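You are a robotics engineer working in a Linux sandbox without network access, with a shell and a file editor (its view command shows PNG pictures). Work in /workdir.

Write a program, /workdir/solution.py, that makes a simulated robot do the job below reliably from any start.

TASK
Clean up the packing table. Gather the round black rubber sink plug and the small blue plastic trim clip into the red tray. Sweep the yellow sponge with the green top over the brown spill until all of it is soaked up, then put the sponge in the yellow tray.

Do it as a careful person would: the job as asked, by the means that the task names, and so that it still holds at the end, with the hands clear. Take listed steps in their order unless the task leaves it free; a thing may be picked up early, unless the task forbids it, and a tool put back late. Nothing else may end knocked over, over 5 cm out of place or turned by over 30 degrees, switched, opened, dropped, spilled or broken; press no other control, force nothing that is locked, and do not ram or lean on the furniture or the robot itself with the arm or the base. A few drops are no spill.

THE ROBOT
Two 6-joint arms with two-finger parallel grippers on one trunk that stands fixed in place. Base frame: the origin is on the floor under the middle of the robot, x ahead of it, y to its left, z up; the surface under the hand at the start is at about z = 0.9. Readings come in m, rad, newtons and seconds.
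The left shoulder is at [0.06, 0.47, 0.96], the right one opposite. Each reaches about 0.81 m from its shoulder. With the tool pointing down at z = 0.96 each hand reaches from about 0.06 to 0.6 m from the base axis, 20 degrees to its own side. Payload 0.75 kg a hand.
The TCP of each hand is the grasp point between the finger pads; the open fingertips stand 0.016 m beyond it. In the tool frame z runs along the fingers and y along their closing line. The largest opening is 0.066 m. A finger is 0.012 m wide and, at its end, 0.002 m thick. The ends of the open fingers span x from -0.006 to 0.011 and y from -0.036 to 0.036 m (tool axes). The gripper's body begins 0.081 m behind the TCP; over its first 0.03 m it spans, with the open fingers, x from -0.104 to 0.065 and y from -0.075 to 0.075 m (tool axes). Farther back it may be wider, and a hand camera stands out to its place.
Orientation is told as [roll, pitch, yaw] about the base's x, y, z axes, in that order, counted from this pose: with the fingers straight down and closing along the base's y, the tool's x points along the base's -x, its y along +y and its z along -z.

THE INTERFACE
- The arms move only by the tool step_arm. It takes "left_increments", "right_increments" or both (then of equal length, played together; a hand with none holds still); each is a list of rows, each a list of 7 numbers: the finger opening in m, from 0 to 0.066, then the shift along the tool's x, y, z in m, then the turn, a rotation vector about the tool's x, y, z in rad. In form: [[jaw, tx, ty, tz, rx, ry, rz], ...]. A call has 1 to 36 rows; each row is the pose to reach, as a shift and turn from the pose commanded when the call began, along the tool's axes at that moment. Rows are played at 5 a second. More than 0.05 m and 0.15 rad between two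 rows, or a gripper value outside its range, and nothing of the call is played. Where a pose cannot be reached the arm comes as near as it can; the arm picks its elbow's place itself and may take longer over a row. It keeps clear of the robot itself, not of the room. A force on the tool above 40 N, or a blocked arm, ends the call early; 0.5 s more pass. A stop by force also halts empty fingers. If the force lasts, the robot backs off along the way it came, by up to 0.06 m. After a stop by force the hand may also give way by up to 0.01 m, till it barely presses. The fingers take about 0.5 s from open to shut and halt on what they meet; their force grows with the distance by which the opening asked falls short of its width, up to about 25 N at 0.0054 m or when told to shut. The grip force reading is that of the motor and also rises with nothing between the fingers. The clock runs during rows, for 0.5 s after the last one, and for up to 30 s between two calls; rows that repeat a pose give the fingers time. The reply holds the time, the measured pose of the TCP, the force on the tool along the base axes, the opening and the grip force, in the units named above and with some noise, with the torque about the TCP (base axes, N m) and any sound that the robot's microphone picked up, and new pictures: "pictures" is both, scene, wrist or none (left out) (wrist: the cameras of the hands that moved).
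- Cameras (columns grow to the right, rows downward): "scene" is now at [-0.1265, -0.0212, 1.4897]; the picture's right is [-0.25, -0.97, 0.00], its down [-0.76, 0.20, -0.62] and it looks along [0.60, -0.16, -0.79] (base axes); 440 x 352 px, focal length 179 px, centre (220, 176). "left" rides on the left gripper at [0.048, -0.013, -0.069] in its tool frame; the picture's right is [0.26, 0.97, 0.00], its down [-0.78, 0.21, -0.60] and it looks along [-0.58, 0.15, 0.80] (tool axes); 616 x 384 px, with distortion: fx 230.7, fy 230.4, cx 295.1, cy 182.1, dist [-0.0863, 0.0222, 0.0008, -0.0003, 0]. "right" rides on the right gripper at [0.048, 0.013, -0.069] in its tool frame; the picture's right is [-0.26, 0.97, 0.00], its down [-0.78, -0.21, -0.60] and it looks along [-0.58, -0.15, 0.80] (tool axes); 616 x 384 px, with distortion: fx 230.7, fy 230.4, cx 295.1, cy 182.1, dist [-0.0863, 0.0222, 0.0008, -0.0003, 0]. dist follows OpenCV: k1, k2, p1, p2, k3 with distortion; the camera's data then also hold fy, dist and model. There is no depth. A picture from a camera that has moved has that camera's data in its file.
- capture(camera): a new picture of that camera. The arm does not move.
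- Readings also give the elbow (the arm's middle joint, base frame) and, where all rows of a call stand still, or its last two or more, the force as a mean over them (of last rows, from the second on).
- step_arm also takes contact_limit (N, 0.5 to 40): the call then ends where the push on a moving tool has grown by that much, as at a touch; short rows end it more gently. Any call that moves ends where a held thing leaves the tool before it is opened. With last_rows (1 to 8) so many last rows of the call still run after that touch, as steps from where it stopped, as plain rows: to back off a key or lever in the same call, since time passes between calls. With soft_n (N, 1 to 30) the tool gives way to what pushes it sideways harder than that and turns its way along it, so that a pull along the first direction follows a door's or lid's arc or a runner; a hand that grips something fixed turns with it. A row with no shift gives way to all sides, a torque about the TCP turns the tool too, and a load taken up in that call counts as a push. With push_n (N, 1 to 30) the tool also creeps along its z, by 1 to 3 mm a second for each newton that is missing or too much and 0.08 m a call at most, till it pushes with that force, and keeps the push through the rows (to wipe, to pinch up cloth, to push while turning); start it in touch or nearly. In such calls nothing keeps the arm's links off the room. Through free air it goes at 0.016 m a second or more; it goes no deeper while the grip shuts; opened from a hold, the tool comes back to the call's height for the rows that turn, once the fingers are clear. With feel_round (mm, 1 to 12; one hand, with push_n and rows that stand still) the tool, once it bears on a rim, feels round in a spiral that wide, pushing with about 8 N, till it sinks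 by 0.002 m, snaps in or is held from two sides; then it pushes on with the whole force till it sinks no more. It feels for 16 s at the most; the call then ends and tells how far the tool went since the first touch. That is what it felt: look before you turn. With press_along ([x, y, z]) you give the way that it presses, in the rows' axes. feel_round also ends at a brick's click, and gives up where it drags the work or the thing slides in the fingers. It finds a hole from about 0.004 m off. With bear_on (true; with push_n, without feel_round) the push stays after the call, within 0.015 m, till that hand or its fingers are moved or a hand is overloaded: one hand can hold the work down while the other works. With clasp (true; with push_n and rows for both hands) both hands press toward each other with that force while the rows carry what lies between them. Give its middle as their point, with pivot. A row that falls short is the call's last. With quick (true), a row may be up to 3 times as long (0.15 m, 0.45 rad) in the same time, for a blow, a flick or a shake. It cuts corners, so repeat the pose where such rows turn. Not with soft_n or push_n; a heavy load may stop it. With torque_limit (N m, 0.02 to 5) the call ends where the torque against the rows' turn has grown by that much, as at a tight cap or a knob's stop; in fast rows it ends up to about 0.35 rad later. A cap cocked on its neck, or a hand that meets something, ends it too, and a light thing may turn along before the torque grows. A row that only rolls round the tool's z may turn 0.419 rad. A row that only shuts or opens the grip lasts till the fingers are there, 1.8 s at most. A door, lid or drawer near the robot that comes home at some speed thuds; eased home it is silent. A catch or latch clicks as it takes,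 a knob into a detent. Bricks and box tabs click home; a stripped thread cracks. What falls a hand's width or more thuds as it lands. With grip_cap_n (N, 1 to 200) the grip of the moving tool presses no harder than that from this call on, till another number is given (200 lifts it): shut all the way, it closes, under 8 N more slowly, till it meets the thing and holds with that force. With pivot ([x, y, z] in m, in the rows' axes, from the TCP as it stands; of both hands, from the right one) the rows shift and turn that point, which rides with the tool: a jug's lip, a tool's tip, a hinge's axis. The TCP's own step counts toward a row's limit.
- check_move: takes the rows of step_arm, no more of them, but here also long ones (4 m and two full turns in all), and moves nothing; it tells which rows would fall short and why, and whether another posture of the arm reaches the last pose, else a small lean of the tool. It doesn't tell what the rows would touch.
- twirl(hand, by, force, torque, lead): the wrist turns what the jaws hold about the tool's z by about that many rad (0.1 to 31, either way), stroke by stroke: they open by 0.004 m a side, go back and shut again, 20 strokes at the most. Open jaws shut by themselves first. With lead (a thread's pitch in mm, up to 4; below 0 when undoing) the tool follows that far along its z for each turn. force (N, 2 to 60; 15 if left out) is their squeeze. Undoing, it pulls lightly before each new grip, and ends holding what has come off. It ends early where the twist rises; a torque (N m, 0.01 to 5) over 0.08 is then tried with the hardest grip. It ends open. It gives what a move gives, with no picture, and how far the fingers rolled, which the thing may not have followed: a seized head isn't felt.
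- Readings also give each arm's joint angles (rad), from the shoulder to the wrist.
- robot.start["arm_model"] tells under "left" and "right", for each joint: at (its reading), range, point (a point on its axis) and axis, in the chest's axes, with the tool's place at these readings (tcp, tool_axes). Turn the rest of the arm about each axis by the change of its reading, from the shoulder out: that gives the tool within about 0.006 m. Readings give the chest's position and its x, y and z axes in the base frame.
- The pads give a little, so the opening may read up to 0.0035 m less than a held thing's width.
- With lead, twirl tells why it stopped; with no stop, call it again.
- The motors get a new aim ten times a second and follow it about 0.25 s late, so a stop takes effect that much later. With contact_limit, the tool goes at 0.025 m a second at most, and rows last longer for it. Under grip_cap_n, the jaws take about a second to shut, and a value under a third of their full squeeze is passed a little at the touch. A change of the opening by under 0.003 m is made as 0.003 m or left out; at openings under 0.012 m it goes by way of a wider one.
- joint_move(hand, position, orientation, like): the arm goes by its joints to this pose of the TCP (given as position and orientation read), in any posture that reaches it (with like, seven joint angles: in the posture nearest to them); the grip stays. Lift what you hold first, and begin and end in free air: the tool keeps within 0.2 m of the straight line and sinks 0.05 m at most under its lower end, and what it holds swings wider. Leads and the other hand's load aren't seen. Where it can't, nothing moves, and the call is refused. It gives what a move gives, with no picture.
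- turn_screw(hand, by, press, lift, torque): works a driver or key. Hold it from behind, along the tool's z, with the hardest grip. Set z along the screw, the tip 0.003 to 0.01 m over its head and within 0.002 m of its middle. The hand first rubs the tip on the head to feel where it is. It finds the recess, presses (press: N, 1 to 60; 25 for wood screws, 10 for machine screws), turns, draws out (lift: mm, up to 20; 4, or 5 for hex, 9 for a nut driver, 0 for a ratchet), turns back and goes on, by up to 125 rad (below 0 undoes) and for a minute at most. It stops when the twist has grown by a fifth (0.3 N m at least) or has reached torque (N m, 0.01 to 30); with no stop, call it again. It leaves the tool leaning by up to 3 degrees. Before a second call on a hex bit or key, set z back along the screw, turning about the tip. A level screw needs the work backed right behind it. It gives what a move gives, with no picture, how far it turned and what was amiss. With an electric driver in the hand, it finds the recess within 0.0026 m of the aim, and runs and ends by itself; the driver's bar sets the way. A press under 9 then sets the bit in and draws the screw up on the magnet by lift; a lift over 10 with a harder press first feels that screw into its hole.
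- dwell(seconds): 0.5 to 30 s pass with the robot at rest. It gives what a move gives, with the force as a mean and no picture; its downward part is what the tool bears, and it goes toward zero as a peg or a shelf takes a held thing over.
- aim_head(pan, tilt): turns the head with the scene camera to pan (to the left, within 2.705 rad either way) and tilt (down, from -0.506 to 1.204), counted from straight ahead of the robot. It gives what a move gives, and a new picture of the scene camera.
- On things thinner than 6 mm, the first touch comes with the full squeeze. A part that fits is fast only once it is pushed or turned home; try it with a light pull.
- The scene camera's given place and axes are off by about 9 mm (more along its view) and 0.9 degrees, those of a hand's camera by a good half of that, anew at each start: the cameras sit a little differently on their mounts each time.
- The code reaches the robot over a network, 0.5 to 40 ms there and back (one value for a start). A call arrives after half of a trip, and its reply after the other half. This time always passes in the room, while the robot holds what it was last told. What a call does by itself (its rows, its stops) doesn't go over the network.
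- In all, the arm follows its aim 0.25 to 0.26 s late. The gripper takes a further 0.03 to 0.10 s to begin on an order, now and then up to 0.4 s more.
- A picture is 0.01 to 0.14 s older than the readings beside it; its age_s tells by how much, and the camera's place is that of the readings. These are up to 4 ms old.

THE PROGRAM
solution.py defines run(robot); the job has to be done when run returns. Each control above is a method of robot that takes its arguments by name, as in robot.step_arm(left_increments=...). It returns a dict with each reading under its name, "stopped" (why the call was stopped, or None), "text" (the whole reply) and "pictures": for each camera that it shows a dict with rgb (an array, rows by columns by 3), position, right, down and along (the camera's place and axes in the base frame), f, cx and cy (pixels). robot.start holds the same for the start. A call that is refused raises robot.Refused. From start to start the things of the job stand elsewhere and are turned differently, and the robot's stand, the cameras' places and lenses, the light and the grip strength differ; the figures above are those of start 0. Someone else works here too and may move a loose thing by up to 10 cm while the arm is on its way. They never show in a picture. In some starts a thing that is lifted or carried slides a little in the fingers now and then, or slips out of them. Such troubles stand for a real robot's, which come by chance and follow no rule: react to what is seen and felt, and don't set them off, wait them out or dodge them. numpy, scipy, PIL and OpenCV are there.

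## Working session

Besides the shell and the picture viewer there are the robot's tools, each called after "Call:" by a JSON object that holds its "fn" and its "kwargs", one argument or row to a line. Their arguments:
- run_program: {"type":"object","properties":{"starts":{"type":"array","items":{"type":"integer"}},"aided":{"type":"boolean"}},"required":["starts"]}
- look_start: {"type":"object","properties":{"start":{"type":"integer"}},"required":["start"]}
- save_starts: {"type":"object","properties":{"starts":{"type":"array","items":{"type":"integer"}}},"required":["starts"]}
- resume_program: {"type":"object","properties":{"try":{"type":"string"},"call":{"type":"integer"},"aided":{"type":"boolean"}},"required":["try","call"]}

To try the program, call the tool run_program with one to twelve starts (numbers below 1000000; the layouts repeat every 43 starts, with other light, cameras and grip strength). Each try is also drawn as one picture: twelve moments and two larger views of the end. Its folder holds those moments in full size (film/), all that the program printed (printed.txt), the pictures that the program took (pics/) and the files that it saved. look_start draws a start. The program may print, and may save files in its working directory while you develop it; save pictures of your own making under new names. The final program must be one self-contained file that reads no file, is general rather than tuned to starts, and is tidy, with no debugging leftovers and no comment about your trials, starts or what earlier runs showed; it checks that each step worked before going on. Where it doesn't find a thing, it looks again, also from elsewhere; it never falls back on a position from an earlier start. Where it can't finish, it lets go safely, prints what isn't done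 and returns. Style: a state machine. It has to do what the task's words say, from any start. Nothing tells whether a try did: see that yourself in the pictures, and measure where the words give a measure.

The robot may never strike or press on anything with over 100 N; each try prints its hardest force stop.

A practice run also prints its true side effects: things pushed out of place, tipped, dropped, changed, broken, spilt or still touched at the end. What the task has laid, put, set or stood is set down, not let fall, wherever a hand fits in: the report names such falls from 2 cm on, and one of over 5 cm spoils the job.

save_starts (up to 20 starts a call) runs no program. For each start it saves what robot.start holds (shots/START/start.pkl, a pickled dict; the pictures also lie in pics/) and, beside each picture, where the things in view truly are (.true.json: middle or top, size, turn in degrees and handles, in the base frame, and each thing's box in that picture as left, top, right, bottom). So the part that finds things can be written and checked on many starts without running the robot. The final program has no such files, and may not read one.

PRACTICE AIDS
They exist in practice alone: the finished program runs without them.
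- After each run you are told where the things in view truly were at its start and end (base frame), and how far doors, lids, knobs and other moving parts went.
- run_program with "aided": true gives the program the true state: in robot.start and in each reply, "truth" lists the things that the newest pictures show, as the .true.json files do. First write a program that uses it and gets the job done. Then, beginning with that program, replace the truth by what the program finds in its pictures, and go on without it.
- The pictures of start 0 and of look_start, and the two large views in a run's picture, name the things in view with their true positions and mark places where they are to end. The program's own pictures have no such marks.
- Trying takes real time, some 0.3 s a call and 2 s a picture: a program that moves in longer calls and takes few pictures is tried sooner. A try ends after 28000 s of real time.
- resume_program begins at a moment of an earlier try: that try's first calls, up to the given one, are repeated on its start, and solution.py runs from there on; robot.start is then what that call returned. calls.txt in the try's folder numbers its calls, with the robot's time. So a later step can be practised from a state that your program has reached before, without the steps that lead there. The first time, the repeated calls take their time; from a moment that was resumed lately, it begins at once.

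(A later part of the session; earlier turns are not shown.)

```bash
cd /workdir && sed -n 1,560p solution.py
```

```text
"""Clean up the packing table.

A state machine gathers the sink plug and the trim clip into the red tray, wipes up the spill with the sponge
and lays the sponge in the yellow tray. Things are found by fitting their outlines to the pictures.

A pose is [x, y, z, yaw, lean, roll] of the TCP; a place is [x, y, yaw] of a thing on the table.
"""
import itertools
import math
import re
from collections import Counter
from dataclasses import dataclass
from enum import Enum, auto

import cv2
import numpy as np
from scipy.ndimage import map_coordinates
from scipy.optimize import least_squares
from scipy.spatial.transform import Rotation

TABLE = 0.9  # Height of the table.
MOST_ROWS = 36  # Rows in one call.
OPEN = 0.066  # Largest opening of the fingers.
PUSHING = 0.035  # Their opening for pushing the sponge.
SPONGE_SQUEEZE = 0.046  # Their opening for holding it.
TIP = 0.016  # From the TCP to the fingertips.
WALL = 0.003  # Thickness of a tray's walls and floor.
SAG = 0.03  # Allowance for the soft joints, which let the hand hang below its command.
SPONGE_CARRY = 0.07 + SAG  # Height at which the sponge is carried.
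GRIP_HEIGHT = 0.012  # Height of the fingertips on the sponge's sides.
GREEN_FROM = 0.026  # Height at which its green top begins.
WIPING_FORCE = 5.0  # The most with which it is pressed on the table.
STAIN_GRID = 0.002  # Mesh on which the spill is mapped.
LEAST_SLACK, AMPLE_SLACK = 0.008, 0.035  # How much an arm stays short of its full length.
FLATTEST = 1.0  # The greatest lean at which the fingertips reach the table before the camera does.
CALIBRATIONS = 5  # Pictures from which a hand camera's place is found.
COARSE, FINE = (0.04, 0.04, 0.005), (0.015, 0.015, 0.003)  # Doubt about a hand's tilt (x, y) and height.

UP = np.array([0.0, 0.0, 1.0])
DOWN = np.diag([-1.0, 1.0, -1.0])
X, Y, Z, YAW, LEAN, ROLL = range(6)


# ---------------------------------------------------------------- geometry

def rot(vector):
    return cv2.Rodrigues(np.asarray(vector, float))[0]


def wrap(angle, period=2 * math.pi):
    return (angle + period / 2) % period - period / 2


def plane_turn(angle):
    return rot(UP * angle)[:2, :2]


def placed(points, place):
    return points @ rot(UP * place[2]).T + [place[X], place[Y], TABLE]


def heading(angle):
    return np.array([math.cos(angle), math.sin(angle)])


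def distance(a, b):
    return math.hypot(a[X] - b[X], a[Y] - b[Y])


def in_frame(points, place):
    """The points' x and y along and across a place."""
    return (np.asarray(points)[..., :2] - place[:2]) @ plane_turn(place[2])


def tool_axes(pose):
    angles = np.asarray(pose)[..., [ROLL, LEAN, YAW]] * [1, -1, 1]
    return Rotation.from_euler("xyz", angles).as_matrix() @ DOWN


def pointing(xy, height, yaw, lean=0.0, back=0.0):
    """The pose that puts the fingertips so high over xy, drawn back along the fingers by `back`."""
    tips = np.array([xy[X], xy[Y], TABLE + height])
    return np.r_[tips - (TIP + back) * np.r_[heading(yaw) * math.sin(lean), -math.cos(lean)], yaw, lean, 0.0]


def shifted(pose, up=0.0, ahead=0.0, left=0.0):
    step = ahead * heading(pose[YAW]) + left * heading(pose[YAW] + math.pi / 2)
    return pose + [*step, up, 0, 0, 0]


def drawn_back(pose, back):
    return pose - np.r_[back * tool_axes(pose)[:, Z], 0, 0, 0]


def alike(pose, other):
    """Whether poses turn the hand much the same way."""
    return np.abs(pose - other)[..., YAW:].max(-1) < 0.3


def hull(points):
    return points[cv2.convexHull(points.astype(np.float32), returnPoints=False)[:, 0]]


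def outside(points, polygon):
    """How far each point lies outside a convex polygon; negative inside."""
    edge = np.roll(polygon, -1, 0) - polygon
    normal = np.c_[edge[:, 1], -edge[:, 0]] / (np.linalg.norm(edge, axis=1)[:, None] + 1e-12)
    return (points @ normal.T - (polygon * normal).sum(1)).max(1)


def overlap(a, b):
    """The common area of two convex polygons as a share of their union."""
    a, b = (1000 * a).astype(np.float32), (1000 * b).astype(np.float32)
    common = cv2.intersectConvexConvex(a, b)[0]
    return common / max(cv2.contourArea(a) + cv2.contourArea(b) - common, 1e-6)


def centroid(polygon):
    m = cv2.moments((1000 * polygon).astype(np.float32))
    return np.array([m["m10"], m["m01"]]) / (1000 * m["m00"]) if m["m00"] else polygon.mean(0)


# ---------------------------------------------------------------- the things

def slab(length, width, radius, heights):
    """Points on a box with rounded corners."""
    arc = np.linspace(0, math.pi / 2, 5)
    corner = np.c_[length / 2 - radius * (1 - np.cos(arc)), width / 2 - radius * (1 - np.sin(arc))]
    ring = np.vstack([corner * signs for signs in ((1, 1), (-1, 1), (-1, -1), (1, -1))])
    return np.vstack([np.c_[ring, np.full(len(ring), z)] for z in heights])


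def rings(*sections):
    """Points on a round body, given as sections of radius and height."""
    arc = np.linspace(0, 2 * math.pi, 24, endpoint=False)
    return np.vstack([np.c_[r * np.cos(arc), r * np.sin(arc), np.full(24, z)] for r, z in sections])


def toppled(points, angle, shift):
    return points @ rot([0, angle, 0]).T + shift


@dataclass(frozen=True, eq=False)
class Thing:
    """A thing's convex parts that show its colour, the turn after which it looks the same, and its upset shape."""
    name: str
    colour: str
    parts: tuple
    period: float
    upset: "Thing" = None

    @property
    def size(self):
        """Half the length, half the width and the height."""
        return np.abs(np.vstack(self.parts)).max(0)

    def placed(self, place):
        return [placed(part, place) for part in self.parts]

    def gap(self, points, place, hollow=False):
        """How far points are from the thing, or from its walls where they are to go inside it."""
        aside = (np.abs(in_frame(points, place)) - self.size[:2]).max(-1)
        return np.maximum(-aside - WALL if hollow else aside, points[..., Z] - TABLE - self.size[Z])

    def holds(self, place, other):
        """Whether another place lies within the walls."""
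        return bool((np.abs(in_frame(other, place)) < self.size[:2] - WALL).all())


DISC = rings((0.021, 0.0), (0.0235, 0.009), (0.0235, 0.011))
HEAD_AND_STEM = rings((0.0097, 0.0), (0.0097, 0.002)), rings((0.004, 0.002), (0.0043, 0.0175), (0.001, 0.021))
UPSET_PLUG = Thing("sink plug", "dark", (toppled(DISC, 2.57, [-0.004, 0, 0.0215]),), 2 * math.pi)
UPSET_CLIP = Thing("trim clip", "blue", HEAD_AND_STEM, 0.0)
PLUG = Thing("sink plug", "dark", (DISC,), 0.0, UPSET_PLUG)
CLIP = Thing("trim clip", "blue", tuple(toppled(part, 1.91, [-0.0085, 0, 0.0098]) for part in HEAD_AND_STEM),
             2 * math.pi, UPSET_CLIP)
SPONGE = Thing("sponge", "green", (slab(0.095, 0.065, 0.008, (GREEN_FROM, 0.032)),), math.pi)
RED_TRAY = Thing("red tray", "red", (slab(0.11, 0.11, 0.004, (0.0, 0.04)),), math.pi / 2)
YELLOW_TRAY = Thing("yellow tray", "yellow", (slab(0.12, 0.12, 0.004, (0.0, 0.03)),), math.pi / 2)
CARTON = Thing("brake pad box", "red", (slab(0.16, 0.09, 0.001, (0.0, 0.075)),), math.pi)
CARTON_END = Thing("end of the brake pad box", "red", (slab(0.002, 0.09, 0.0005, (0.0, 0.075)),), math.pi)


# ---------------------------------------------------------------- seeing

def thicker_than(pixels, mask):
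    return cv2.morphologyEx(mask.astype(np.uint8), cv2.MORPH_OPEN, np.ones((pixels, pixels))) > 0


class View:
    """One picture, scaled so that the table is white, with its camera."""

    def __init__(self, picture):
        self.position = np.array(picture["position"], float)
        self.pivot = self.position
        self.axes = np.column_stack([picture["right"], picture["down"], picture["along"]])
        self.f = picture["f"]
        self.lens = np.array([[self.f, 0, picture["cx"]], [0, picture.get("fy", self.f), picture["cy"]], [0, 0, 1]])
        self.dist = np.array(picture.get("dist", np.zeros(5)), float)
        rgb = np.asarray(picture["rgb"], np.float32)
        sample = rgb[::4, ::4].reshape(-1, 3)
        pale = sample[sample.min(1) >= 0.65 * sample.max(1)]
        white = np.median(pale[pale.max(1) >= np.percentile(pale.max(1), 70)], 0)
        self.image = cv2.GaussianBlur(rgb, (0, 0), 0.6) / np.maximum(white, 1)
        self.clipped = rgb >= 250
        self.illegible = self.clipped[..., :2].all(2)
        self.hidden = np.zeros(rgb.shape[:2], bool)

    def mask(self, colour):
        r, g, b = cv2.split(self.image)
        high = self.image.max(2)
        if colour == "red":
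            found = thicker_than(3, (r - np.maximum(g, b) > 0.25 * r) & (r > 0.2) & (g - b < 0.3 * (r - b)))
        elif colour == "green":
            found = (g - np.maximum(r, b) > 0.02 + 0.05 * g) & (g > 0.12)
        elif colour == "yellow":
            found = (np.minimum(r, g) - b > 0.3 * high) & (high > 0.35) & (g > 0.7 * r) & (g < 1.15 * r)
        elif colour == "foam":
            found = (np.minimum(r, g) - b > 0.1 * high) & (high > 0.35) & (g > 0.8 * r) & (g < 1.15 * r)
        elif colour == "blue":
            found = (b - r > 0.07 + 0.1 * b) & (b > 1.08 * g)
        elif self.position[Z] > TABLE + 0.4:
            found = (high < 0.55) & (high - self.image.min(2) < 0.13)
        else:  # From near by, shadows show and have to be told from black.
            found = thicker_than(5, (high < 0.45) & (high - self.image.min(2) < 0.13))
        return found & ~self.hidden

    def flat(self, pixels):
        """Pixels as points on the ideal picture plane at distance 1."""
        pixels = np.asarray(pixels, float).reshape(-1, 1, 2)
        return cv2.undistortPointsIter(pixels, self.lens, self.dist, None, None, (3, 20, 1e-7))[:, 0]

    def rays(self, pixels):
        flat = self.flat(pixels)
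        return np.c_[flat, np.ones(len(flat))] @ self.axes.T

    def on_table(self, pixels, height=0.0):
        rays = self.rays(pixels)
        reach = (TABLE + height - self.position[Z]) / np.minimum(rays[:, Z], -1e-3)
        return self.position[:2] + rays[:, :2] * reach[:, None]

    def project(self, points, error=(0.0, 0.0, 0.0)):
        """Points on the ideal picture plane, given the camera's error: tilt about x, tilt about y, height."""
        tilt = rot([error[X], error[Y], 0])
        position = self.pivot + tilt @ (self.position - self.pivot) + UP * error[Z]
        seen = (points - position) @ (tilt @ self.axes)
        return seen[:, :2] / np.maximum(seen[:, 2:], 1e-3)

    def silhouette(self, points, error=(0.0, 0.0, 0.0)):
        return hull(self.project(points, error))

    def sample(self, layer, flat, missing=0.0):
        """What a layer of the picture holds at points of the ideal picture plane."""
        rays = np.c_[np.clip(flat, -3, 3), np.ones(len(flat))]
        pixels = cv2.projectPoints(rays, np.zeros(3), np.zeros(3), self.lens, self.dist)[0][:, 0]
        return map_coordinates(layer.astype(np.float32), pixels.T[::-1], order=1, cval=missing)

    def blobs(self, colour):
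        mask = self.mask(colour).astype(np.uint8)
        contours, links = cv2.findContours(mask, cv2.RETR_CCOMP, cv2.CHAIN_APPROX_NONE)
        return [c[:, 0] for k, c in enumerate(contours) if links[0, k, 3] < 0 and len(c) >= 4]

    def edge(self, contour, convex, contrast=0.15):
        """A blob's outline to a fraction of a pixel, except where it is hidden or fades into shadow."""
        tangent = (np.roll(contour, -2, 0) - np.roll(contour, 2, 0)).astype(float)
        normal = np.c_[-tangent[:, 1], tangent[:, 0]] / (np.linalg.norm(tangent, axis=1)[:, None] + 1e-9)
        across = contour[:, None] + np.linspace(-3, 4, 15)[None, :, None] * normal[:, None]
        where = [across[..., 1], across[..., 0]]
        colour = np.stack([map_coordinates(c, where, order=1, mode="nearest") for c in cv2.split(self.image)], -1)
        inner, outer = colour[:, :2].mean(1), colour[:, -2:].mean(1)
        step = inner - outer
        share = np.einsum("ijk,ik->ij", colour - outer[:, None], step) / ((step ** 2).sum(1)[:, None] + 1e-9)
        points = contour + normal * (np.clip(share, 0, 1).sum(1) * 0.5 - 3.25)[:, None]
        good = (outer.max(1) > 0.4) & (np.abs(step).max(1) > contrast)
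        good &= map_coordinates(self.hidden.astype(float), where, order=0, cval=1.0).max(1) == 0
        if convex:
            border = cv2.convexHull(contour)
            good &= np.array([cv2.pointPolygonTest(border, (float(u), float(v)), True) < 2 for u, v in contour])
        return points[good]


@dataclass
class Blob:
    place: np.ndarray
    match: float
    contour: np.ndarray


@dataclass
class Fit:
    shape: Thing
    place: np.ndarray
    error: np.ndarray
    misfit: float


def in_work_area(xy):
    return 0.15 < xy[X] < 0.80 and abs(xy[Y]) < 0.6


def candidates(view, thing):
    """The blobs of the thing's colour, best first by how well they match its outline at their distance."""
    middle = np.vstack(thing.parts)[:, Z].mean()
    found = []
    for contour in view.blobs(thing.colour):
        border = hull((contour[:, None] + [[-0.5, 0], [0.5, 0], [0, -0.5], [0, 0.5]]).reshape(-1, 2))
        xy = view.on_table(centroid(border), middle)[0]
        shape = view.flat(border)
        expected = view.project(np.vstack(thing.placed([*xy, 0])))
        if not (in_work_area(xy) and 0.25 < np.ptp(shape, axis=0).max() / np.ptp(expected, axis=0).max() < 3):
            continue
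        filled = (cv2.contourArea(contour) + len(contour) / 2) / cv2.contourArea(border.astype(np.float32))
        best = Blob(np.r_[xy, 0], 0.0, contour)
        for yaw in np.arange(0, max(thing.period, 0.1), math.pi / 18):
            model = view.silhouette(np.vstack(thing.placed([*xy, yaw])))
            match = min(1.0, filled / 0.7) * overlap(shape, model + centroid(shape) - centroid(model))
            if match > best.match:
                best = Blob(np.r_[xy, yaw], match, contour)
        found.append(best)
    return sorted(found, key=lambda blob: -blob.match)


def fit_outline(view, thing, points, guess, doubt):
    """Fits the thing's place, and the camera's error within its doubt, to points of an outline."""
    def misfit(x):
        return view.f * np.min([outside(points, view.silhouette(part, x[3:])) for part in thing.placed(x)], 0)

    def cost(x):
        off = misfit(x)
        robust = np.sign(off) * np.sqrt(2 * np.log1p(off ** 2 / 2))
        return np.r_[robust * math.sqrt(min(1.0, 30 / len(points))) / 0.6, x[3:] / doubt, x[2] - guess[2]]

    scale = [0.002, 0.002, 0.05, 0.01, 0.01, 0.002]
    x = least_squares(cost, np.r_[guess, 0, 0, 0], x_scale=scale, max_nfev=40).x
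    return Fit(thing, x[:3], x[3:], float(np.percentile(np.abs(misfit(x)), 65)))


def inner_points(view, thing, place, error=(0.0, 0.0, 0.0)):
    """A grid of points within the thing's silhouette."""
    shapes = [view.silhouette(part, error) for part in thing.placed(place)]
    low, high = np.vstack(shapes).min(0), np.vstack(shapes).max(0)
    grid = low + (high - low) * np.mgrid[0:1:30j, 0:1:30j].reshape(2, -1).T
    return grid[np.min([outside(grid, shape) for shape in shapes], 0) <= 0]


def support(view, thing, fit, contour):
    """The shares of a fitted thing's silhouette that show its colour, and that show something else."""
    points = inner_points(view, thing, fit.place, fit.error)
    if len(points) == 0:
        return 0.0, 1.0
    coloured = view.mask(thing.colour)
    legible = coloured | ~view.illegible
    other = legible & ~coloured & ~view.hidden & (view.image.max(2) > 0.4)
    if thing is YELLOW_TRAY:  # Its floor may look white with glare, or be covered by the sponge.
        other &= cv2.fillConvexPoly(np.zeros(other.shape, np.uint8), cv2.convexHull(contour), 1) == 0
    total = max(view.sample(legible, points).sum(), 0.5 * len(points))
    return view.sample(coloured, points).sum() / total, view.sample(other, points).sum() / total


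def measure(view, thing, doubt, near=None):
    """The best fit of the thing in a picture, or None where nothing there bears it out."""
    blobs = [blob for blob in candidates(view, thing)
             if blob.match > 0.12 and (near is None or distance(blob.place, near) < 0.16)]
    for blob in blobs[:3]:
        edge = view.edge(blob.contour, len(thing.parts) == 1, 0.33 if thing.colour == "dark" else 0.15)
        if len(edge) < 12:
            continue
        turns = np.arange(0, max(thing.period, 0.1), min(thing.period, math.pi) / 3 or 1.0)
        guesses = [blob.place + [0, 0, turn] for turn in turns] + ([] if near is None else [np.array(near)])
        fits = [fit_outline(view, thing, view.flat(edge), guess, doubt) for guess in guesses]
        if thing is RED_TRAY:  # Where the fingers hide much of its outline, a wrong place can suit the rest.
            fits = [each for each in fits if support(view, thing, each, blob.contour)[1] < 0.25] or fits
        fit = min(fits, key=lambda each: each.misfit)
        shown, belied = support(view, thing, fit, blob.contour)
        close = fit.misfit < 0.7 + 0.0005 * view.f / np.linalg.norm(view.position - [*fit.place[:2], TABLE])
        credible = (np.abs(fit.error) < 4 * np.array(doubt) + 0.01).all()
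        if close and credible and shown > 0.25 + belied / 4 and belied < 0.4:
            return fit
    return thing.upset and measure(view, thing.upset, doubt, near)


def refine_carton(view, place):
    """The carton's place by its red end and bands, where the picture shows enough of them."""
    points = inner_points(view, CARTON, place)
    for contour in sorted(view.blobs("red"), key=len, reverse=True)[:3]:
        edge = view.edge(contour, convex=True)
        if len(edge) > 100 and (outside(points, hull(view.flat(contour))) < 0).mean() > 0.1:
            fit = fit_outline(view, CARTON, view.flat(edge), place, (0.003, 0.003, 0.001))
            if fit.misfit < 1.0 and distance(fit.place, place) < 0.05:
                return fit.place
    return place


def stains(view, centre, radius, level, places):
    """The brown patches round a centre, each as its table points and the area that has the spill's full colour."""
    steps = np.arange(-radius, radius, STAIN_GRID)
    grid = np.stack(np.meshgrid(steps, steps, indexing="ij"), -1).reshape(-1, 2) + centre[:2]
    flat = view.project(np.c_[grid, np.full(len(grid), TABLE)])
    strong = (view.image.min(2) < 0.45 * view.image.max(2)) | (view.image.max(2) < 0.55) | view.mask("red")
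    bare = view.sample(cv2.dilate(strong.astype(np.uint8), np.ones((5, 5))), flat, missing=1.0) < 0.5
    for thing in {YELLOW_TRAY, SPONGE} & set(places):
        box = slab(*(2 * thing.size[:2] + 0.025), 0.01, (0.0, thing.size[Z]))
        bare &= outside(flat, view.silhouette(placed(box, places[thing]))) > 0
    if not bare.any():
        return []
    r, g, b = (view.sample(layer, flat) for layer in cv2.split(view.image))
    tint = (r - b) / np.maximum(r, 0.1) - 0.4 * (1 - r)  # A shadow is brown too, but only as far as it is dark.
    tint -= max(np.median(tint[bare]), 0.0)
    hue = (g - b) / np.maximum(r - b, 0.01)
    overexposed = view.sample(view.clipped[..., 0], flat) > 0.5  # There, brown looks yellow.
    hue = np.where(overexposed, np.minimum(hue, 0.8), hue)
    found = bare & (tint > level) & (hue > 0.45) & (hue < 0.9)
    full = (tint > 0.23) & (hue < 0.82)
    count, labels = cv2.connectedComponents(found.reshape(len(steps), -1).astype(np.uint8))
    patches = [np.flatnonzero(labels == k) for k in range(1, count)]
    return [(grid[patch], full[patch].sum() * STAIN_GRID ** 2) for patch in patches if len(patch) >= 4]


def find_spill(view, centre, radius, places):
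    """The spill nearest to a centre as table points, or None. A glint may split it into several patches."""
    patches = [(points, full) for points, full in stains(view, centre, radius, 0.16, places)
               if full > 0.00004 and np.ptp(points, axis=0).max() < 0.16]
    large = [points.mean(0) for points, full in patches if full > 0.001]
    main = min(large, key=lambda middle: distance(middle, centre), default=None)
    if main is None or distance(main, centre) > radius:
        return None
    return np.vstack([points for points, _ in patches if distance(points.mean(0), main) < 0.06])


def remains_of(view, spill, places):
    """What is still brown where the spill was, as table points."""
    border = hull(spill)
    patches = [points for points, full in stains(view, spill.mean(0), 0.1, 0.1, places)
               if outside(points, border).min() < (0.04 if full > 0.00004 else 0.005)]
    return np.vstack([np.empty((0, 2)), *patches])


@dataclass
class Lie:
    """How the sponge lies: the middle of its top, and the top's normal."""
    top: np.ndarray
    normal: np.ndarray

    def level(self, tilt):
        return self.normal[Z] > math.cos(tilt) and self.top[Z] < TABLE + SPONGE.size[Z] + 0.018

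    def lifted_from(self, resting):
        raised = self.top[Z] - resting.top[Z]
        return raised > 0.008 or (raised > 0.001 and np.linalg.norm(self.normal - resting.normal) > 0.09)


STOWED = Lie(UP * (TABLE + WALL + SPONGE.size[Z]), UP)  # Flat on a tray's floor.


def sponge_lie(view, near):
    """The lie of the sponge near a place, however it leans, or None."""
    view.pivot = np.r_[near[:2], TABLE + SPONGE.size[Z]]
    fit = measure(view, SPONGE, (0.2, 0.2, 0.015), near)
    if fit is None:
        return None
    tilt = rot([fit.error[X], fit.error[Y], 0])
    lie = Lie(view.pivot + tilt.T @ [*(fit.place[:2] - near[:2]), -fit.error[Z]], tilt.T @ UP)
    return lie


def match_sponge(view, grid, length, width, tilt):
    """How well a sponge with this tilt along its length matches the colours at a grid of points, and its best lie."""
    flat, height = view.project(grid), SPONGE.size[Z]
    green, yellow = (view.sample(view.mask(colour), flat) > 0.5 for colour in ("green", "foam"))
    layers = [slab(length, width, 0.008, np.array(z) - height) for z in ((GREEN_FROM, height), (0, GREEN_FROM))]
    best = 0.0, None
    if not green.any():
        return best
    for yaw in np.arange(0, 2 * math.pi, math.pi / 36):
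        turn, top = rot(UP * yaw) @ rot([0, tilt, 0]), grid[green].mean(0)
        for _ in range(3):
            pad, foam = (outside(flat, view.silhouette(layer @ turn.T + top)) < 0 for layer in layers)
            pad, foam = (pad, foam & ~pad) if turn[:, Z] @ (view.position - top) > 0 else (pad & ~foam, foam)
            top = top + grid[green].mean(0) - grid[pad].mean(0) if pad.any() else top
        match = ((pad & green).sum() + (foam & yellow).sum() / 2) / ((pad | green).sum() + foam.sum() / 2)
        if match > best[0]:
            best = match, Lie(top, turn[:, Z])
    return best


def rough_lie(view, near):
    """The lie of a steeply leaning or standing sponge near a place, or None."""
    best, sides = (0.55, None), 2 * SPONGE.size[:2]
    mesh = near[:2] + 0.002 * np.mgrid[-90:91, -90:91].reshape(2, -1).T
    for (length, width), tilt in itertools.product((sides[::-1], sides), (0.0, 0.45, 0.75, math.pi / 2)):
        height = length / 2 * math.sin(tilt) + SPONGE.size[Z] * math.cos(tilt)
        grid = np.c_[mesh, np.full(len(mesh), TABLE + height)]
        green = view.sample(view.mask("green"), view.project(grid)) > 0.5
        if green.sum() >= 50:
            grid = grid[np.abs(grid - np.median(grid[green], 0)).max(1) < 0.08]
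            grid = grid[view.sample(view.hidden, view.project(grid), missing=1.0) < 0.5]
            best = max(best, match_sponge(view, grid, length, width, tilt), key=lambda each: each[0])
    return best[1]


# ---------------------------------------------------------------- one arm

class Setback(Exception):
    """A step did not work out."""


class Hand:
    """One arm with its camera. Poses are corrected by what the pictures tell of the readings' errors."""

    def __init__(self, robot, side):
        self.robot, self.side, self.jaw = robot, side, OPEN
        model = robot.start["arm_model"][side]
        joints = np.array(model["point"]) + robot.start["chest position"]
        self.shoulder = joints[1]
        self.upper_arm = np.linalg.norm(joints[3] - joints[1])
        self.forearm = np.linalg.norm(joints[5] - joints[3])
        self.length = np.linalg.norm(np.array(model["tcp"]) - model["point"][5])
        self.twist, self.rise = np.eye(3), 0.0  # How the hand is truly turned and raised against its readings.
        self.mount, self.calibrations = np.zeros(3), 0  # How its camera is shifted against its given place.
        self.backdrop = 0.0  # The brightest that each pixel has been: only the fingers stay dark.
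        self.load, self.places, self.shapes, self.misses = None, {}, {}, Counter()
        self.read(robot.start)
        self.sent = self.reading
        self.look()

    def read(self, reply):
        axes = Rotation.from_euler("xyz", reply[self.side + "_orientation"]).as_matrix() @ DOWN
        self.reading = (np.array(reply[self.side + "_position"], float), axes)
        self.force = np.array(reply.get(self.side + "_mean force", reply[self.side + "_force"]))
        self.width = reply[self.side + "_grip_width"]
        self.squeeze = reply[self.side + "_finger_force"]
        self.picture = (reply.get("pictures") or {}).get(self.side)

    def bearing(self, xy):
        return math.atan2(xy[Y] - self.shoulder[Y], xy[X] - self.shoulder[X])

    def to_pose(self, position, axes):
        roll, pitch, yaw = Rotation.from_matrix(self.twist @ axes @ DOWN).as_euler("xyz")
        bearing = self.bearing(position)
        return np.r_[position + UP * self.rise, bearing + wrap(yaw - bearing), -pitch, roll]

    def from_pose(self, pose):
        return pose[..., :3] - UP * self.rise, self.twist.T @ tool_axes(pose)

    @property
    def pose(self):
        return self.to_pose(*self.reading)

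    @property
    def tips(self):
        return drawn_back(self.pose, -TIP)[:3]

    @property
    def aim(self):
        return self.to_pose(*self.sent)

    def slack(self, poses):
        """For each pose, the arm's length to spare, up to what is ample; negative where the wrist can't bend so."""
        position, axes = self.from_pose(poses)
        wrist = position - self.length * axes[..., Z] - self.shoulder
```

```bash
cd /workdir && sed -n 560,1080p solution.py
```

```text
        wrist = position - self.length * axes[..., Z] - self.shoulder
        span = np.linalg.norm(wrist, axis=1)
        bearing = np.arctan2(wrist[:, Y], wrist[:, X])
        elbow = (span ** 2 + self.forearm ** 2 - self.upper_arm ** 2) / (2 * span * self.forearm)
        slope = np.arcsin(wrist[:, Z] / span) - np.arccos(np.clip(elbow, -1, 1))
        forearm = np.c_[np.cos(bearing) * np.cos(slope), np.sin(bearing) * np.cos(slope), np.sin(slope)]
        bends = (forearm * axes[..., Z]).sum(1) > math.cos(2.15)
        rolls = np.abs(poses[:, YAW] - bearing) < 2.7
        spare = np.minimum(self.upper_arm + self.forearm - span, AMPLE_SLACK)
        return np.where(bends & rolls & (span > 0.2), spare, -1.0)

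    def within_reach(self, pose, enough=AMPLE_SLACK):
        """The pose tilted away from the shoulder, and if need be drawn in, by as little as leaves enough slack."""
        bearing = self.bearing(pose)
        tilts = np.arange(0, max(0.9 - pose[LEAN], 0.05 if pose[LEAN] < FLATTEST else 0.005), 0.01)
        poses = pose + np.outer(tilts, [0, 0, 0, 0, math.cos(bearing - pose[YAW]), math.sin(bearing - pose[YAW])])
        slack = np.minimum(self.slack(poses), enough)
        lack = np.clip(LEAST_SLACK - slack.max(), 0, 0.04)
        return poses[np.argmax(slack)] - np.r_[lack * heading(bearing), 0, 0, 0, 0]

    def above(self, xy, back):
        """A pose from which the camera has xy in full view, with the fingertips so far from it."""
        yaw = self.bearing(xy)
        spot = xy[:2] - 0.1 * back * heading(yaw)
        poses = np.array([pointing(spot, 0, yaw, lean, back) for lean in np.arange(0, 1.0, 0.02)])
        slack = self.slack(poses)
        if slack.max() < LEAST_SLACK:
            raise Setback("it lies out of reach")
        return poses[np.argmax(slack)]

    def holding(self):
        if self.load is SPONGE:
            return self.squeeze > 1.5
        return self.load is not None and self.width > 0.003

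    def row(self, position, axes):
        origin, frame = self.sent
        turn = Rotation.from_matrix(frame.T @ axes).as_rotvec()
        return np.r_[self.jaw, frame.T @ (position - origin), turn].tolist()

    def move(self, *waypoints, jaw=None, stride=0.03, rest=1, look=False, **options):
        """Goes straight from waypoint to waypoint. Raises a Setback when blocked or when the load is lost."""
        self.jaw = self.jaw if jaw is None else float(np.clip(jaw, 0, OPEN))
        path = [self.aim]
        for goal in waypoints:
            change = goal - path[-1]
            count = math.ceil(max(np.linalg.norm(change[:3]), 0.23 * np.abs(change[3:]).sum(), stride) / stride)
            path += list(np.linspace(path[-1], goal, count + 1)[1:])
        path = path[1:] + [path[-1]] * rest
        for first in range(0, len(path), MOST_ROWS):
            part = [self.from_pose(pose) for pose in path[first:first + MOST_ROWS]]
            rows = [self.row(*pose) for pose in part]
            pictures = "wrist" if look and first + MOST_ROWS >= len(path) else "none"
            reply = self.robot.step_arm(**{self.side + "_increments": rows}, pictures=pictures, **options)
            self.read(reply)
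            stopped = reply["stopped"] or ("out of reach" if "out of reach" in reply["text"] else "")
            self.sent = self.reading if stopped else part[-1]
            if self.load and not self.holding():
                raise Setback(f"the {self.load.name} slipped out of the fingers")
            false_alarm = re.search(r"row (\d+).*held thing", stopped)  # The load only gave in the fingers.
            if false_alarm and waypoints:
                return self.move(*path[first + int(false_alarm[1]):], stride=stride, look=look)
            if stopped and waypoints:
                raise Setback(f"the {self.side} arm was stopped on its way")

    def nudge(self, goal, **options):
        """Moves by what the readings lack of the goal, which makes up for the soft joints."""
        self.move(self.aim + goal - self.pose, **options)

    def settle(self, goal):
        for _ in range(4):
            self.nudge(goal)
            if np.abs(goal - self.pose)[:3].max() < 0.002:
                return

    def creep(self, tips):
        """Goes slowly up or down, without the jump of a joint that has stuck, till the fingertips are at this z."""
        way = np.sign(tips - self.tips[Z])
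        for _ in range(20):
            if way * (tips - self.tips[Z]) < 0.001:
                return
            self.move(self.within_reach(shifted(self.aim, up=0.005 * way)), stride=0.002)

    def travel(self, goal, height=0.1 + SAG, **options):
        """Goes to a pose with the TCP at least so high over the table on the way."""
        start, end = (shifted(pose, up=max(0.0, TABLE + height - pose[Z])) for pose in (self.aim, goal))
        count = 2 + int(distance(start, end) / 0.06 + abs(end[YAW] - start[YAW]) / 0.5)
        route = [self.within_reach(pose) for pose in np.linspace(start, end, count)]
        self.move(*route, self.within_reach(goal), **options)

    def rise_by(self, height, **options):
        pressing = max(0.0, self.pose[Z] - self.aim[Z])
        self.move(self.within_reach(shifted(self.aim, up=height + pressing)), **options)

    def lower(self, goal, beyond=0.008):
        """Comes down to a pose, or a little beyond, till the hand meets something. Gives the height left over."""
        enough = self.slack(goal[None])[0]
        for _ in range(20):
            before = self.pose[Z]
            left = before - goal[Z]
            if left < 0.001 - beyond:
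                break
            step = float(np.clip(left - 0.004, 0.004, 0.01))
            if left > 0.008:
                self.nudge(self.within_reach(shifted(goal, up=left - step), enough), rest=2)
            else:
                self.move(shifted(self.aim, up=-step), rest=2)
            if before - self.pose[Z] < 0.6 * step and self.force[Z] > 9:
                self.move(shifted(self.aim, up=min((self.force[Z] - 7) / 2300, 0.008)))
                break
        return self.pose[Z] - goal[Z]

    def brush(self, path, jaw):
        """Comes down at the start of a path and follows it slowly, pushing along what lies in the way."""
        self.travel(shifted(path[0], up=0.04 + SAG), height=0.12 + SAG, jaw=jaw)
        if self.lower(shifted(path[0], up=-0.003), beyond=0.0) > 0.012:
            raise Setback("the fingers met something on their way down")
        self.creep(self.tips[Z] + 0.003)
        for pose in path[1:]:
            self.nudge(pose, stride=0.005)
        self.rise_by(0.05, stride=0.01)
        self.move(jaw=OPEN)

    def release(self, opening=OPEN):
        self.load = None
        self.move(jaw=opening, rest=3)

    def shift_jaw(self, opening, still):
        """Changes the opening while the left (1) or the right (-1) finger stays where it is."""
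        for jaw in np.linspace(self.jaw, opening, 5)[1:]:
            self.move(shifted(self.aim, left=still * (self.jaw - jaw) / 2), jaw=jaw)

    def look(self):
        """The hand camera's view from where the hand is now, with the camera's place corrected."""
        if self.picture is None:
            self.move(look=True)
        view = View(self.picture)
        position, axes = self.reading
        if self.width > OPEN - 0.001:
            if self.calibrations < CALIBRATIONS:
                self.backdrop = np.maximum(self.backdrop, view.image.max(2))
                self.calibrate(view)
            view.hidden = cv2.dilate((self.backdrop < 0.55).astype(np.uint8), np.ones((3, 3))) > 0
        if self.load is PLUG:  # It covers the middle of the picture.
            view.illegible |= view.mask("dark")
        view.pivot = position + UP * self.rise
        view.position = view.pivot + self.twist @ (view.position - position + axes @ self.mount)
        view.axes = self.twist @ view.axes
        return view

    def calibrate(self, view):
        """Finds where the camera sits on the hand from the corners of the two open fingertips."""
        position, axes = self.reading
        dark = cv2.resize(self.backdrop, None, fx=4, fy=4) < 0.55
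        corners = []
        for inward, left in ((1, 95), (-1, 295)):
            window = dark[4 * 60:4 * 220, 4 * left:4 * (left + 200)].astype(np.uint8)
            count, labels, stats, _ = cv2.connectedComponentsWithStats(window)
            if count < 2:
                return
            v, u = np.nonzero(labels == 1 + np.argmax(stats[1:, cv2.CC_STAT_AREA]))
            sideways = 1.0 if (inward == 1) == (self.side == "left") else 0.2
            k = np.argmax(inward * sideways * u - v)
            corners.append([(u[k] - 1.5) / 4 + left, (v[k] - 1.5) / 4 + 60])
        rays = view.rays(corners) @ axes
        pair = np.column_stack([-rays[0], rays[1]])
        depths = np.linalg.lstsq(pair, [0, OPEN, 0], rcond=None)[0]
        mount = np.array([0.006, 0.0, TIP]) - depths @ rays / 2 - axes.T @ (view.position - position)
        if np.linalg.norm(pair @ depths - [0, OPEN, 0]) < 0.0015 and np.linalg.norm(mount) < 0.028:
            self.mount = mount
            self.calibrations += 1

    def see(self, thing, near, doubt=FINE):
        """The thing's place in the hand's picture, or None. What the fit tells of the hand's errors is kept."""
        view, fit = self.look(), None
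        if thing in (PLUG, CLIP):  # It may lie partly behind a tray.
            view.hidden |= view.mask("red") | view.mask("yellow")
            fit = measure(view, thing, doubt, near)
        fit = fit or measure(self.look(), thing, doubt, near)
        if fit is None:
            return None
        self.twist = rot([fit.error[X], fit.error[Y], 0]) @ self.twist
        self.rise += fit.error[Z]
        self.places[thing], self.shapes[thing] = fit.place, fit.shape
        return fit.place

    def confirm(self, thing, within=0.012):
        """Measures a thing anew. Raises a Setback unless it is where it was, with more leeway after each miss."""
        before = self.places[thing]
        place = self.see(thing, before)
        if place is None or distance(place, before) > within + 0.004 * self.misses[thing]:
            self.misses[thing] += 1
            raise Setback(f"the {thing.name} is not where it was")
        return place

    def sponge_ahead(self, level):
        """How far ahead of the fingertips the sponge's middle is. `level` is a pose in which it lay on the table."""
        view, pose = self.look(), self.pose
        turn = tool_axes(level) @ tool_axes(pose).T
        view.position, view.axes = level[:3] + turn @ (view.position - pose[:3]), turn @ view.axes
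        rows, columns = np.nonzero(view.mask("green"))
        top = view.on_table(np.c_[columns, rows], GREEN_FROM) if len(rows) else np.empty((0, 2))
        points = in_frame(top, drawn_back(level, -TIP)[[X, Y, YAW]])
        along = points[(np.abs(points[:, Y]) < 0.015) & (np.abs(points[:, X]) < 0.1), X]
        if len(along) < 200:
            raise Setback("the sponge is not between the fingers")
        return float(np.percentile(along, 0.5) + SPONGE.size[X])

    @property
    def obstacles(self):
        return {thing: self.places[thing] for thing in (RED_TRAY, YELLOW_TRAY, CARTON) if thing in self.places}


# ---------------------------------------------------------------- choosing poses

def hand_outline(opening):
    """Points on the fingers and on the gripper's body, in the tool's axes."""
    fingers = [[x, side * (opening / 2 + thick), TIP - s] for s in np.arange(0, 0.085, 0.005) for side in (1, -1)
               for x in (-0.006 - 0.28 * s, 0, 0.006 + 0.3 * s) for thick in (0, min(0.002 + 0.55 * s, 0.04))]
    body = itertools.product(np.linspace(-0.104, 0.06, 7), np.linspace(-0.075, 0.075, 7), [-0.081])
    camera = [[x, y, z] for x, z in ((0.052, -0.065), (0.073, -0.1)) for y in (-0.028, 0, 0.028)]
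    return np.array(fingers), np.array([*body, *camera])


def carried(poses, points):
    """Where points given in the tool's axes lie in each pose."""
    return poses[:, None, :3] + np.einsum("nij,pj->npi", tool_axes(poses), points)


def clearance(poses, opening, obstacles, tray=None):
    """For each pose, the room round the hand. The fingers are to go inside `tray`, one of the obstacles."""
    fingers, body = (carried(poses, points) for points in hand_outline(opening))
    gaps = [body[..., Z].min(1) - TABLE]
    for thing, place in obstacles.items():
        gaps += [thing.gap(fingers, place, thing is tray).min(1), thing.gap(body, place).min(1)]
    return np.min(gaps, 0)


def choose(slack, room, cost, ample=0.012):
    """The index of the option that is easiest to reach and has the most room, up to what is ample, for its cost."""
    if slack.max() < LEAST_SLACK:
        raise Setback("it lies out of reach")
    worth = 0.5 * slack + np.minimum(room, ample) + 2 * np.minimum(room, 0) - cost
    best = int(np.argmax(np.where(slack >= LEAST_SLACK, worth, -np.inf)))
    return best


def plan_pick(hand, shape, place, opening, obstacles, failed):
    """The pose for pinching a small part, unlike those that have failed. A long part is best taken crosswise."""
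    bearing = hand.bearing(place)
    if shape.period:
        turns = [(wrap(place[2] + quarter * math.pi / 2 + skew - bearing), 0.012 * abs(skew) + 0.01 * (quarter % 2))
                 for quarter in range(4) for skew in (-0.4, -0.2, 0, 0.2, 0.4)]
    else:
        turns = [(turn, 0.001 * abs(turn)) for turn in np.linspace(-1.75, 1.75, 15)]
    poses, costs, waist = [], [], 0.014 if shape is UPSET_PLUG else 0.008
    widest = -0.006 if shape is CLIP else 0.0  # The pads close on the clip's head, so that is to be in their middle.
    for (turn, cost), lean, short in itertools.product(turns, np.arange(-8, 45) / 40, (0, 0.25, 0.47)):
        yaw, height = bearing + turn, 0.006 * abs(math.sin(lean)) + 0.06 * max(lean - FLATTEST, 0)
        ahead = widest * math.cos(place[2] - yaw) + max(waist - height, 0) * math.tan(lean) - short * shape.size[Y]
        poses.append(pointing(place[:2] + ahead * heading(yaw), height, yaw, lean))
        costs.append(cost + 0.001 * abs(turn) + 0.01 * abs(lean) + 0.01 * (lean > FLATTEST) + 0.0235 * short)
    poses = np.array(poses)
    costs = np.array(costs) + sum(0.006 * alike(poses, pose) for pose in failed)
    return poses[choose(hand.slack(poses), clearance(poses, opening, obstacles), costs)]


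def plan_shift(hand, grip, obstacles, front, shoulder):
    """The step along the table that takes a held part into the clear and within easy reach of a shoulder."""
    steps = np.array([[*(length * heading(k * math.pi / 8)), 0, 0, 0, 0]
                      for length in (0.04, 0.08) for k in range(16)])
    paths = (grip + steps[:, None] * np.linspace(0.25, 1, 4)[:, None]).reshape(-1, 6)
    slack = hand.slack(paths).reshape(len(steps), -1).min(1)
    room = clearance(paths, hand.width, obstacles).reshape(len(steps), -1).min(1)
    tips = drawn_back(grip, -TIP)[:3]
    spots = tips + steps[:, :3]
    gap = np.min([thing.gap(spots, place) for thing, place in obstacles.items()], 0)
    far = np.linalg.norm(spots - shoulder, axis=1)
    risk = np.maximum(min(front, tips[X]) - spots[:, X], 0) + 5 * np.maximum(-room, 0)
    lack = np.maximum(0.06 - gap, 0) + np.maximum(far - 0.52, 0) + 5 * risk
    return steps[choose(slack, room, 0.3 * lack + 0.02 * np.linalg.norm(steps, axis=1))]


def plan_set_down(hand, part, grip, ahead, opening, tray, obstacles, neighbour):
    """The pose for setting a part on the red tray's floor, to one side, clear of the part that is there."""
    bearing = hand.bearing(tray)
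    steps = np.linspace(-0.032, 0.032, 9)
    spots = tray[:2] + np.array(list(itertools.product(steps, steps))) @ plane_turn(tray[2]).T
    yaws = bearing + wrap(tray[2] - bearing, math.pi / 8) + np.arange(-4, 5) * math.pi / 8
    leans = np.arange(0, 0.9, 0.08)
    options = np.array([[*spot, *rest] for spot, *rest in itertools.product(spots, yaws, leans, (0.0, 0.008))])
    xy, (yaw, lean, drop) = options[:, :2], options[:, 2:].T
    radius = part.size[:2].max()
    hanging = (radius + abs(ahead)) * np.abs(np.sin(lean - grip[LEAN]))
    height = WALL + drop + np.maximum(0.006 * np.sin(lean), hanging)
    poses = np.array([shifted(pointing(*option), ahead=-ahead) for option in zip(xy, height, yaw, lean)])
    slack = hand.slack(poses + [0, 0, 0.03, 0, 0, 0])
    room = np.full(len(poses), -1.0)
    room[slack > 0] = clearance(poses[slack > 0], opening, obstacles, RED_TRAY)
    room = np.minimum(room, RED_TRAY.size[X] - WALL - radius - 0.008 - np.abs(in_frame(xy, tray)).max(1))
    cost = 0.004 * np.abs(lean - grip[LEAN]) + 0.0005 * np.abs(yaw - bearing) + 0.5 * drop + 0.2 * height
    if neighbour is None:
        cost -= 0.35 * np.linalg.norm(xy - tray[:2], axis=1)
    else:
        cost -= 0.35 * np.minimum(np.linalg.norm(xy - neighbour[:2], axis=1), 0.045)
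    return poses[choose(slack, room, cost, ample=0.005)]


def beside_sponge(place, yaw, lean, along):
    """A pose on the ramp that leads the fingers down on either side of the sponge, so far along from its middle."""
    height = max(0.02 - 0.8 * (along + 0.05), GRIP_HEIGHT) + 0.006 * math.sin(lean)
    return shifted(pointing(place, height, yaw + wrap(place[2] - yaw, math.pi), lean), ahead=along)


def plan_slide(hand, place, wanted_lean, obstacles):
    """The yaw and lean for sliding the open fingers over an end of the sponge, the lean to grip, and the room."""
    bearing = hand.bearing(place)
    options = [(bearing + wrap(place[2] + turn - bearing), min(lean, most), lean)
               for turn in (0, math.pi) for lean in np.arange(0, 0.66, 0.05) for most in (0.0, 0.1, 0.2, 0.4, 0.6)]
    poses = np.array([beside_sponge(place, yaw, first if along else last, along)
                      for yaw, first, last in options for along in (-0.1, -0.07, -0.04, -0.01, 0.0)])
    slack = hand.slack(poses).reshape(len(options), -1).min(1)
    room = clearance(poses, OPEN, obstacles).reshape(len(options), -1).min(1)
    cost = [0.02 * abs(last - wanted_lean) + 0.01 * abs(first - 0.2) + 0.002 * abs(yaw - bearing)
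            for yaw, first, last in options]
    best = choose(slack, room, np.array(cost))
    return *options[best], room[best]


def sponge_rim():
    """Points round the sponge's foot, in its own axes."""
    corners = slab(*(2 * SPONGE.size[:2]), 0.008, [0.0])
    return np.vstack([corners * share for share in ([1, 1, 0], [1, 0, 0], [0, 1, 0], [0.5, 1, 0], [1, 0.5, 0])])


def free_stretch(hand, poses, ahead, obstacles, margin):
    """The first and the last index of the first run of poses in which the hand and its sponge keep clear, or None."""
    free = (hand.slack(poses) > LEAST_SLACK) & (clearance(poses, hand.width, obstacles) > margin)
    rims = np.array([placed(sponge_rim() + [ahead, 0, 0], pose[[X, Y, YAW]]) for pose in poses])
    for thing, place in obstacles.items():
        free &= thing.gap(rims, place).min(1) > margin
    if not free.any():
        return None
    first = int(np.argmax(free))
    return first, first + int(np.argmin(np.r_[free[first:], False])) - 1


def plan_wipe(hand, spill, grip, ahead, obstacles, margin):
    """Strokes side by side that take the sponge over every point of the spill, each as its two end poses."""
    centre, turns, plans, covers = spill.mean(0), np.linspace(-1.6, 1.6, 17), [], []
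    half = np.array([SPONGE.size[X] - 0.004, SPONGE_SQUEEZE / 2 + 0.002])  # The part of the sponge that surely wipes.
    for yaw in hand.bearing(centre) + turns:
        middle, points = np.r_[centre, grip[Z], yaw, grip[LEAN:]], in_frame(spill, np.r_[centre, yaw])
        low, high = points.min(0), points.max(0)
        reach = max((high[Y] - low[Y]) / 2 - 0.005, 0.015)
        alongs = np.arange(min(low[X], high[X] - 0.06), high[X] - 0.005, 0.003)
        strokes, cover = [], np.full(len(points), -1.0)
        for left in (low[Y] + high[Y]) / 2 + np.linspace(-reach, reach, 5):
            poses = np.array([shifted(middle, ahead=along - ahead, left=left) for along in alongs])
            stretch = free_stretch(hand, poses, ahead, obstacles, margin)
            if stretch:
                first, last = stretch
                strokes.append((poses[first], poses[last]))
                inside = np.c_[points[:, X] - alongs[first] + half[X], alongs[last] + half[X] - points[:, X],
                               half[Y] - np.abs(points[:, Y] - left)]
                cover = np.maximum(cover, inside.min(1))
        plans.append(strokes)
        covers.append(min(cover.min(), 0.015) + 0.001 * len(strokes))
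    slack = np.array([AMPLE_SLACK * bool(strokes) for strokes in plans])
    return plans[choose(slack, np.zeros(len(plans)), 0.001 * np.abs(turns) - covers)]


def plan_aside(hand, spill, grip, obstacles):
    """A pose that holds the sponge out of the other hand's view of the spill, and away from the carton."""
    turns = np.linspace(-0.6, 1.0, 9)
    spots = [spill + 0.17 * heading(turn - math.pi / 2) for turn in turns]
    poses = np.array([[*spot, TABLE + SPONGE_CARRY, hand.bearing(spot), *grip[LEAN:]] for spot in spots])
    room = np.full(len(poses), 0.03)
    if CARTON in obstacles:
        room = CARTON.gap(np.c_[spots, np.full(len(spots), TABLE)], obstacles[CARTON]) - 0.07
    slack = hand.slack(np.array([hand.within_reach(pose) for pose in poses]))
    return poses[choose(slack, room, 0.01 * np.abs(turns), ample=0.02)]


def plan_stow(hand, grip, ahead, tray):
    """The pose in which the held sponge meets the yellow tray's floor, and the one in which it lies flat there."""
    bearing = hand.bearing(tray)
    below = drawn_back(grip, -TIP)[Z] - TABLE
    touching, flat, rooms, costs = [], [], [], []
    for yaw in bearing + wrap(tray[2] - bearing, math.pi / 24) + np.arange(-10, 11) * math.pi / 24:
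        edge = in_frame(placed(sponge_rim(), [*tray[:2], yaw]), tray)
        for tilt in np.arange(-0.3, 0.7, 0.025):
            end = -math.copysign(SPONGE.size[X], tilt)
            low_edge = plane_turn(tilt) @ [ahead + end, -below]
            pose = pointing(tray[:2] - (ahead + 0.003) * heading(yaw), WALL + below, yaw, grip[LEAN] + tilt)
            flat.append(pose)
            touching.append(shifted(pose, up=-low_edge[1] - below, ahead=0.6 * (ahead + end - low_edge[0])))
            rooms.append(YELLOW_TRAY.size[X] - WALL - np.abs(edge).max())
            costs.append(0.015 * abs(tilt) + 0.0005 * abs(yaw - bearing))
    flat = np.array(flat)
    room = np.minimum(rooms, clearance(flat, OPEN, {YELLOW_TRAY: tray}, YELLOW_TRAY))
    best = choose(hand.slack(flat + [0, 0, 0.01, 0, 0, 0]), room, np.array(costs))
    return touching[best], flat[best]


def plan_push(hand, place, obstacles, front):
    """The pose beside the sponge, and the step from it, that push it to where the open fingers have room."""
    bearing, leans = hand.bearing(place), np.arange(-0.4, 0.51, 0.1)
    poses, steps, costs = [], [], []
    for quarter, skew, length in itertools.product(range(4), (-0.5, 0, 0.5), (0.045, 0.09)):
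        side = place[2] + quarter * math.pi / 2
        goal = place - [*(length * heading(side + skew)), 0]
        gap = min(thing.gap(np.vstack(SPONGE.placed(goal)), at).min() for thing, at in obstacles.items())
        if gap < 0.005 or goal[X] < min(place[X] - 0.01, front) or distance(goal, hand.shoulder) > 0.6:
            continue
        gain = min(plan_slide(hand, goal, 0.2, obstacles)[-1], 0.012)
        for turn, lean, apart in itertools.product((0, math.pi), leans, (0.014, 0.009, 0.004)):
            overhang = max(0.0, 0.02 * lean * math.cos(turn))
            spot = place[:2] + (SPONGE.size[quarter % 2] + apart + overhang) * heading(side)
            poses.append(pointing(spot, 0.014, bearing + wrap(side + turn - bearing), lean))
            steps.append(np.r_[-(length + 0.006) * heading(side + skew), 0, 0, 0, 0])
            awkward = 0.002 * abs(lean) + 0.001 * abs(poses[-1][YAW] - bearing) + 0.008 * abs(skew)
            costs.append(awkward + 0.05 * length - 0.5 * (gain + apart))
    if not poses:
        raise Setback("the sponge is hemmed in")
    poses = np.array(poses)
    best = choose(hand.slack(poses), clearance(poses, PUSHING, obstacles), np.array(costs), ample=0.006)
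    return poses[best], steps[best]


def plan_brush(hand, spot, way, height, obstacles):
    """Poses that lead the fingertips, at least so high and roughly along a way, up to a spot."""
    bearing, angle = hand.bearing(spot), math.atan2(way[Y], way[X])
    skews, leans = np.linspace(-0.9, 0.9, 7), np.arange(-0.3, 0.91, 0.1)
    options = list(itertools.product(skews, range(4), leans, (0, 0.01)))
    paths = np.array([[pointing(spot[:2] - back * heading(angle + skew), height + extra,
                                bearing + wrap(angle + skew + quarter * math.pi / 2 - bearing), lean)
                       for back in np.linspace(0.075, 0.005, 8) + quarter % 2 * PUSHING / 2]
                      for skew, quarter, lean, extra in options])
    slack = hand.slack(paths.reshape(-1, 6)).reshape(len(paths), -1).min(1)
    room = clearance(paths.reshape(-1, 6), PUSHING, obstacles).reshape(len(paths), -1).min(1)
    cost = [0.015 * skew ** 2 + 0.005 * (quarter % 2) + 0.003 * abs(lean) + 0.2 * extra
            for skew, quarter, lean, extra in options]
    return paths[choose(slack, room, cost + 0.001 * np.abs(paths[:, 0, YAW] - bearing), ample=0.008)]


# ---------------------------------------------------------------- the job

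class State(Enum):
    SURVEY = auto()
    FIND_PART = auto()
    PEER_INTO_TRAY = auto()
    PICK_PART = auto()
    SHIFT_PART = auto()
    SET_DOWN_PART = auto()
    FIND_TRAY = auto()
    MAP_SPILL = auto()
    FIND_SPONGE = auto()
    LEVEL_SPONGE = auto()
    FREE_SPONGE = auto()
    PICK_SPONGE = auto()
    WIPE = auto()
    CHECK_SPILL = auto()
    STOW_SPONGE = auto()
    SEAT_SPONGE = auto()
    LEAVE_SPONGE = auto()
    UNHOOK_SPONGE = auto()
    WITHDRAW = auto()
    DONE = auto()


PARKED = {"left": (0.22, 0.47, 1.12, -0.5, 0, 0), "right": (0.22, -0.47, 1.14, 0.5, 0, 0)}  # Out of the head's view.
LOOKOUTS = {"left": ((0.30, 0.12), (0.27, 0.29), (0.44, 0.30), (0.43, 0.10), (0.22, 0.10), (0.32, -0.03)),
            "right": ((0.30, -0.25), (0.43, -0.22), (0.30, -0.08), (0.22, -0.22), (0.42, -0.06))}
WATCH = np.array([0.33, 0.27, 1.10, -1.0, 0, 0])  # From here the left hand's camera overlooks the right hand's work.
MIDDLE = (0.43, -0.05)  # Of the area that both arms reach.
EASY_REACH = {PLUG: 0.74, CLIP: 0.68, RED_TRAY: 0.71}  # From the shoulder.
SIGHT = 0.86  # How far from the shoulder a hand's camera gets a close look.
ATTEMPTS = 12  # Visits to one state before a goal is given up.


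class Job:
    """The state machine. Each state is a method that checks its own outcome and gives the next state."""

    def __init__(self, robot):
        self.robot, self.faults = robot, (Setback, robot.Refused, ValueError, IndexError, cv2.error)
        self.left, self.right = Hand(robot, "left"), Hand(robot, "right")
        self.goals = [PLUG, CLIP, "spill", SPONGE]
        self.visits, self.undone = Counter(), []
        self.tried = []  # The poses in which the hand has gone for the present part in vain.
        self.front = None  # Things stood as near as this x, so the table reaches so far.
        self.grip, self.ahead = None, 0.0  # The pose in which the load was gripped, and its offset from the fingertips.
        self.picker = self.carrier = self.left  # The hands that pick a part up and that put it into the tray.
        self.insecure, self.in_tray = False, None  # How the part is held, and where in the red tray the other lies.
        self.tray_found, self.tray_offset = False, None  # The yellow tray, as the right hand sees it less the left.
        self.spill = self.witness = self.spill_outline = self.spill_offset = None
        self.lie = self.slide = self.stowed = self.resting = None

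    def run(self):
        state = State.SURVEY
        while state is not State.DONE:
            self.visits[state] += 1
            try:
                state = getattr(self, state.name.lower())() if self.visits[state] <= ATTEMPTS else self.give_up()
            except self.faults as setback:
                print(f"{state.name}: {setback}")
                if self.stowed is None:
                    self.make_safe(let_go=False)
                state = self.resume()
        print("Not done: " + ", ".join(self.undone) if self.undone else "The job is done.")

    def resume(self):
        """The state from which the present goal is pursued, by what the hands hold."""
        if not self.goals:
            return State.WITHDRAW
        if self.goals[0] in (PLUG, CLIP):
            if not self.picker.load:
                return State.FIND_PART
            return State.SET_DOWN_PART if self.picker is self.carrier else State.SHIFT_PART
        if not self.tray_found:
            return State.FIND_TRAY
```

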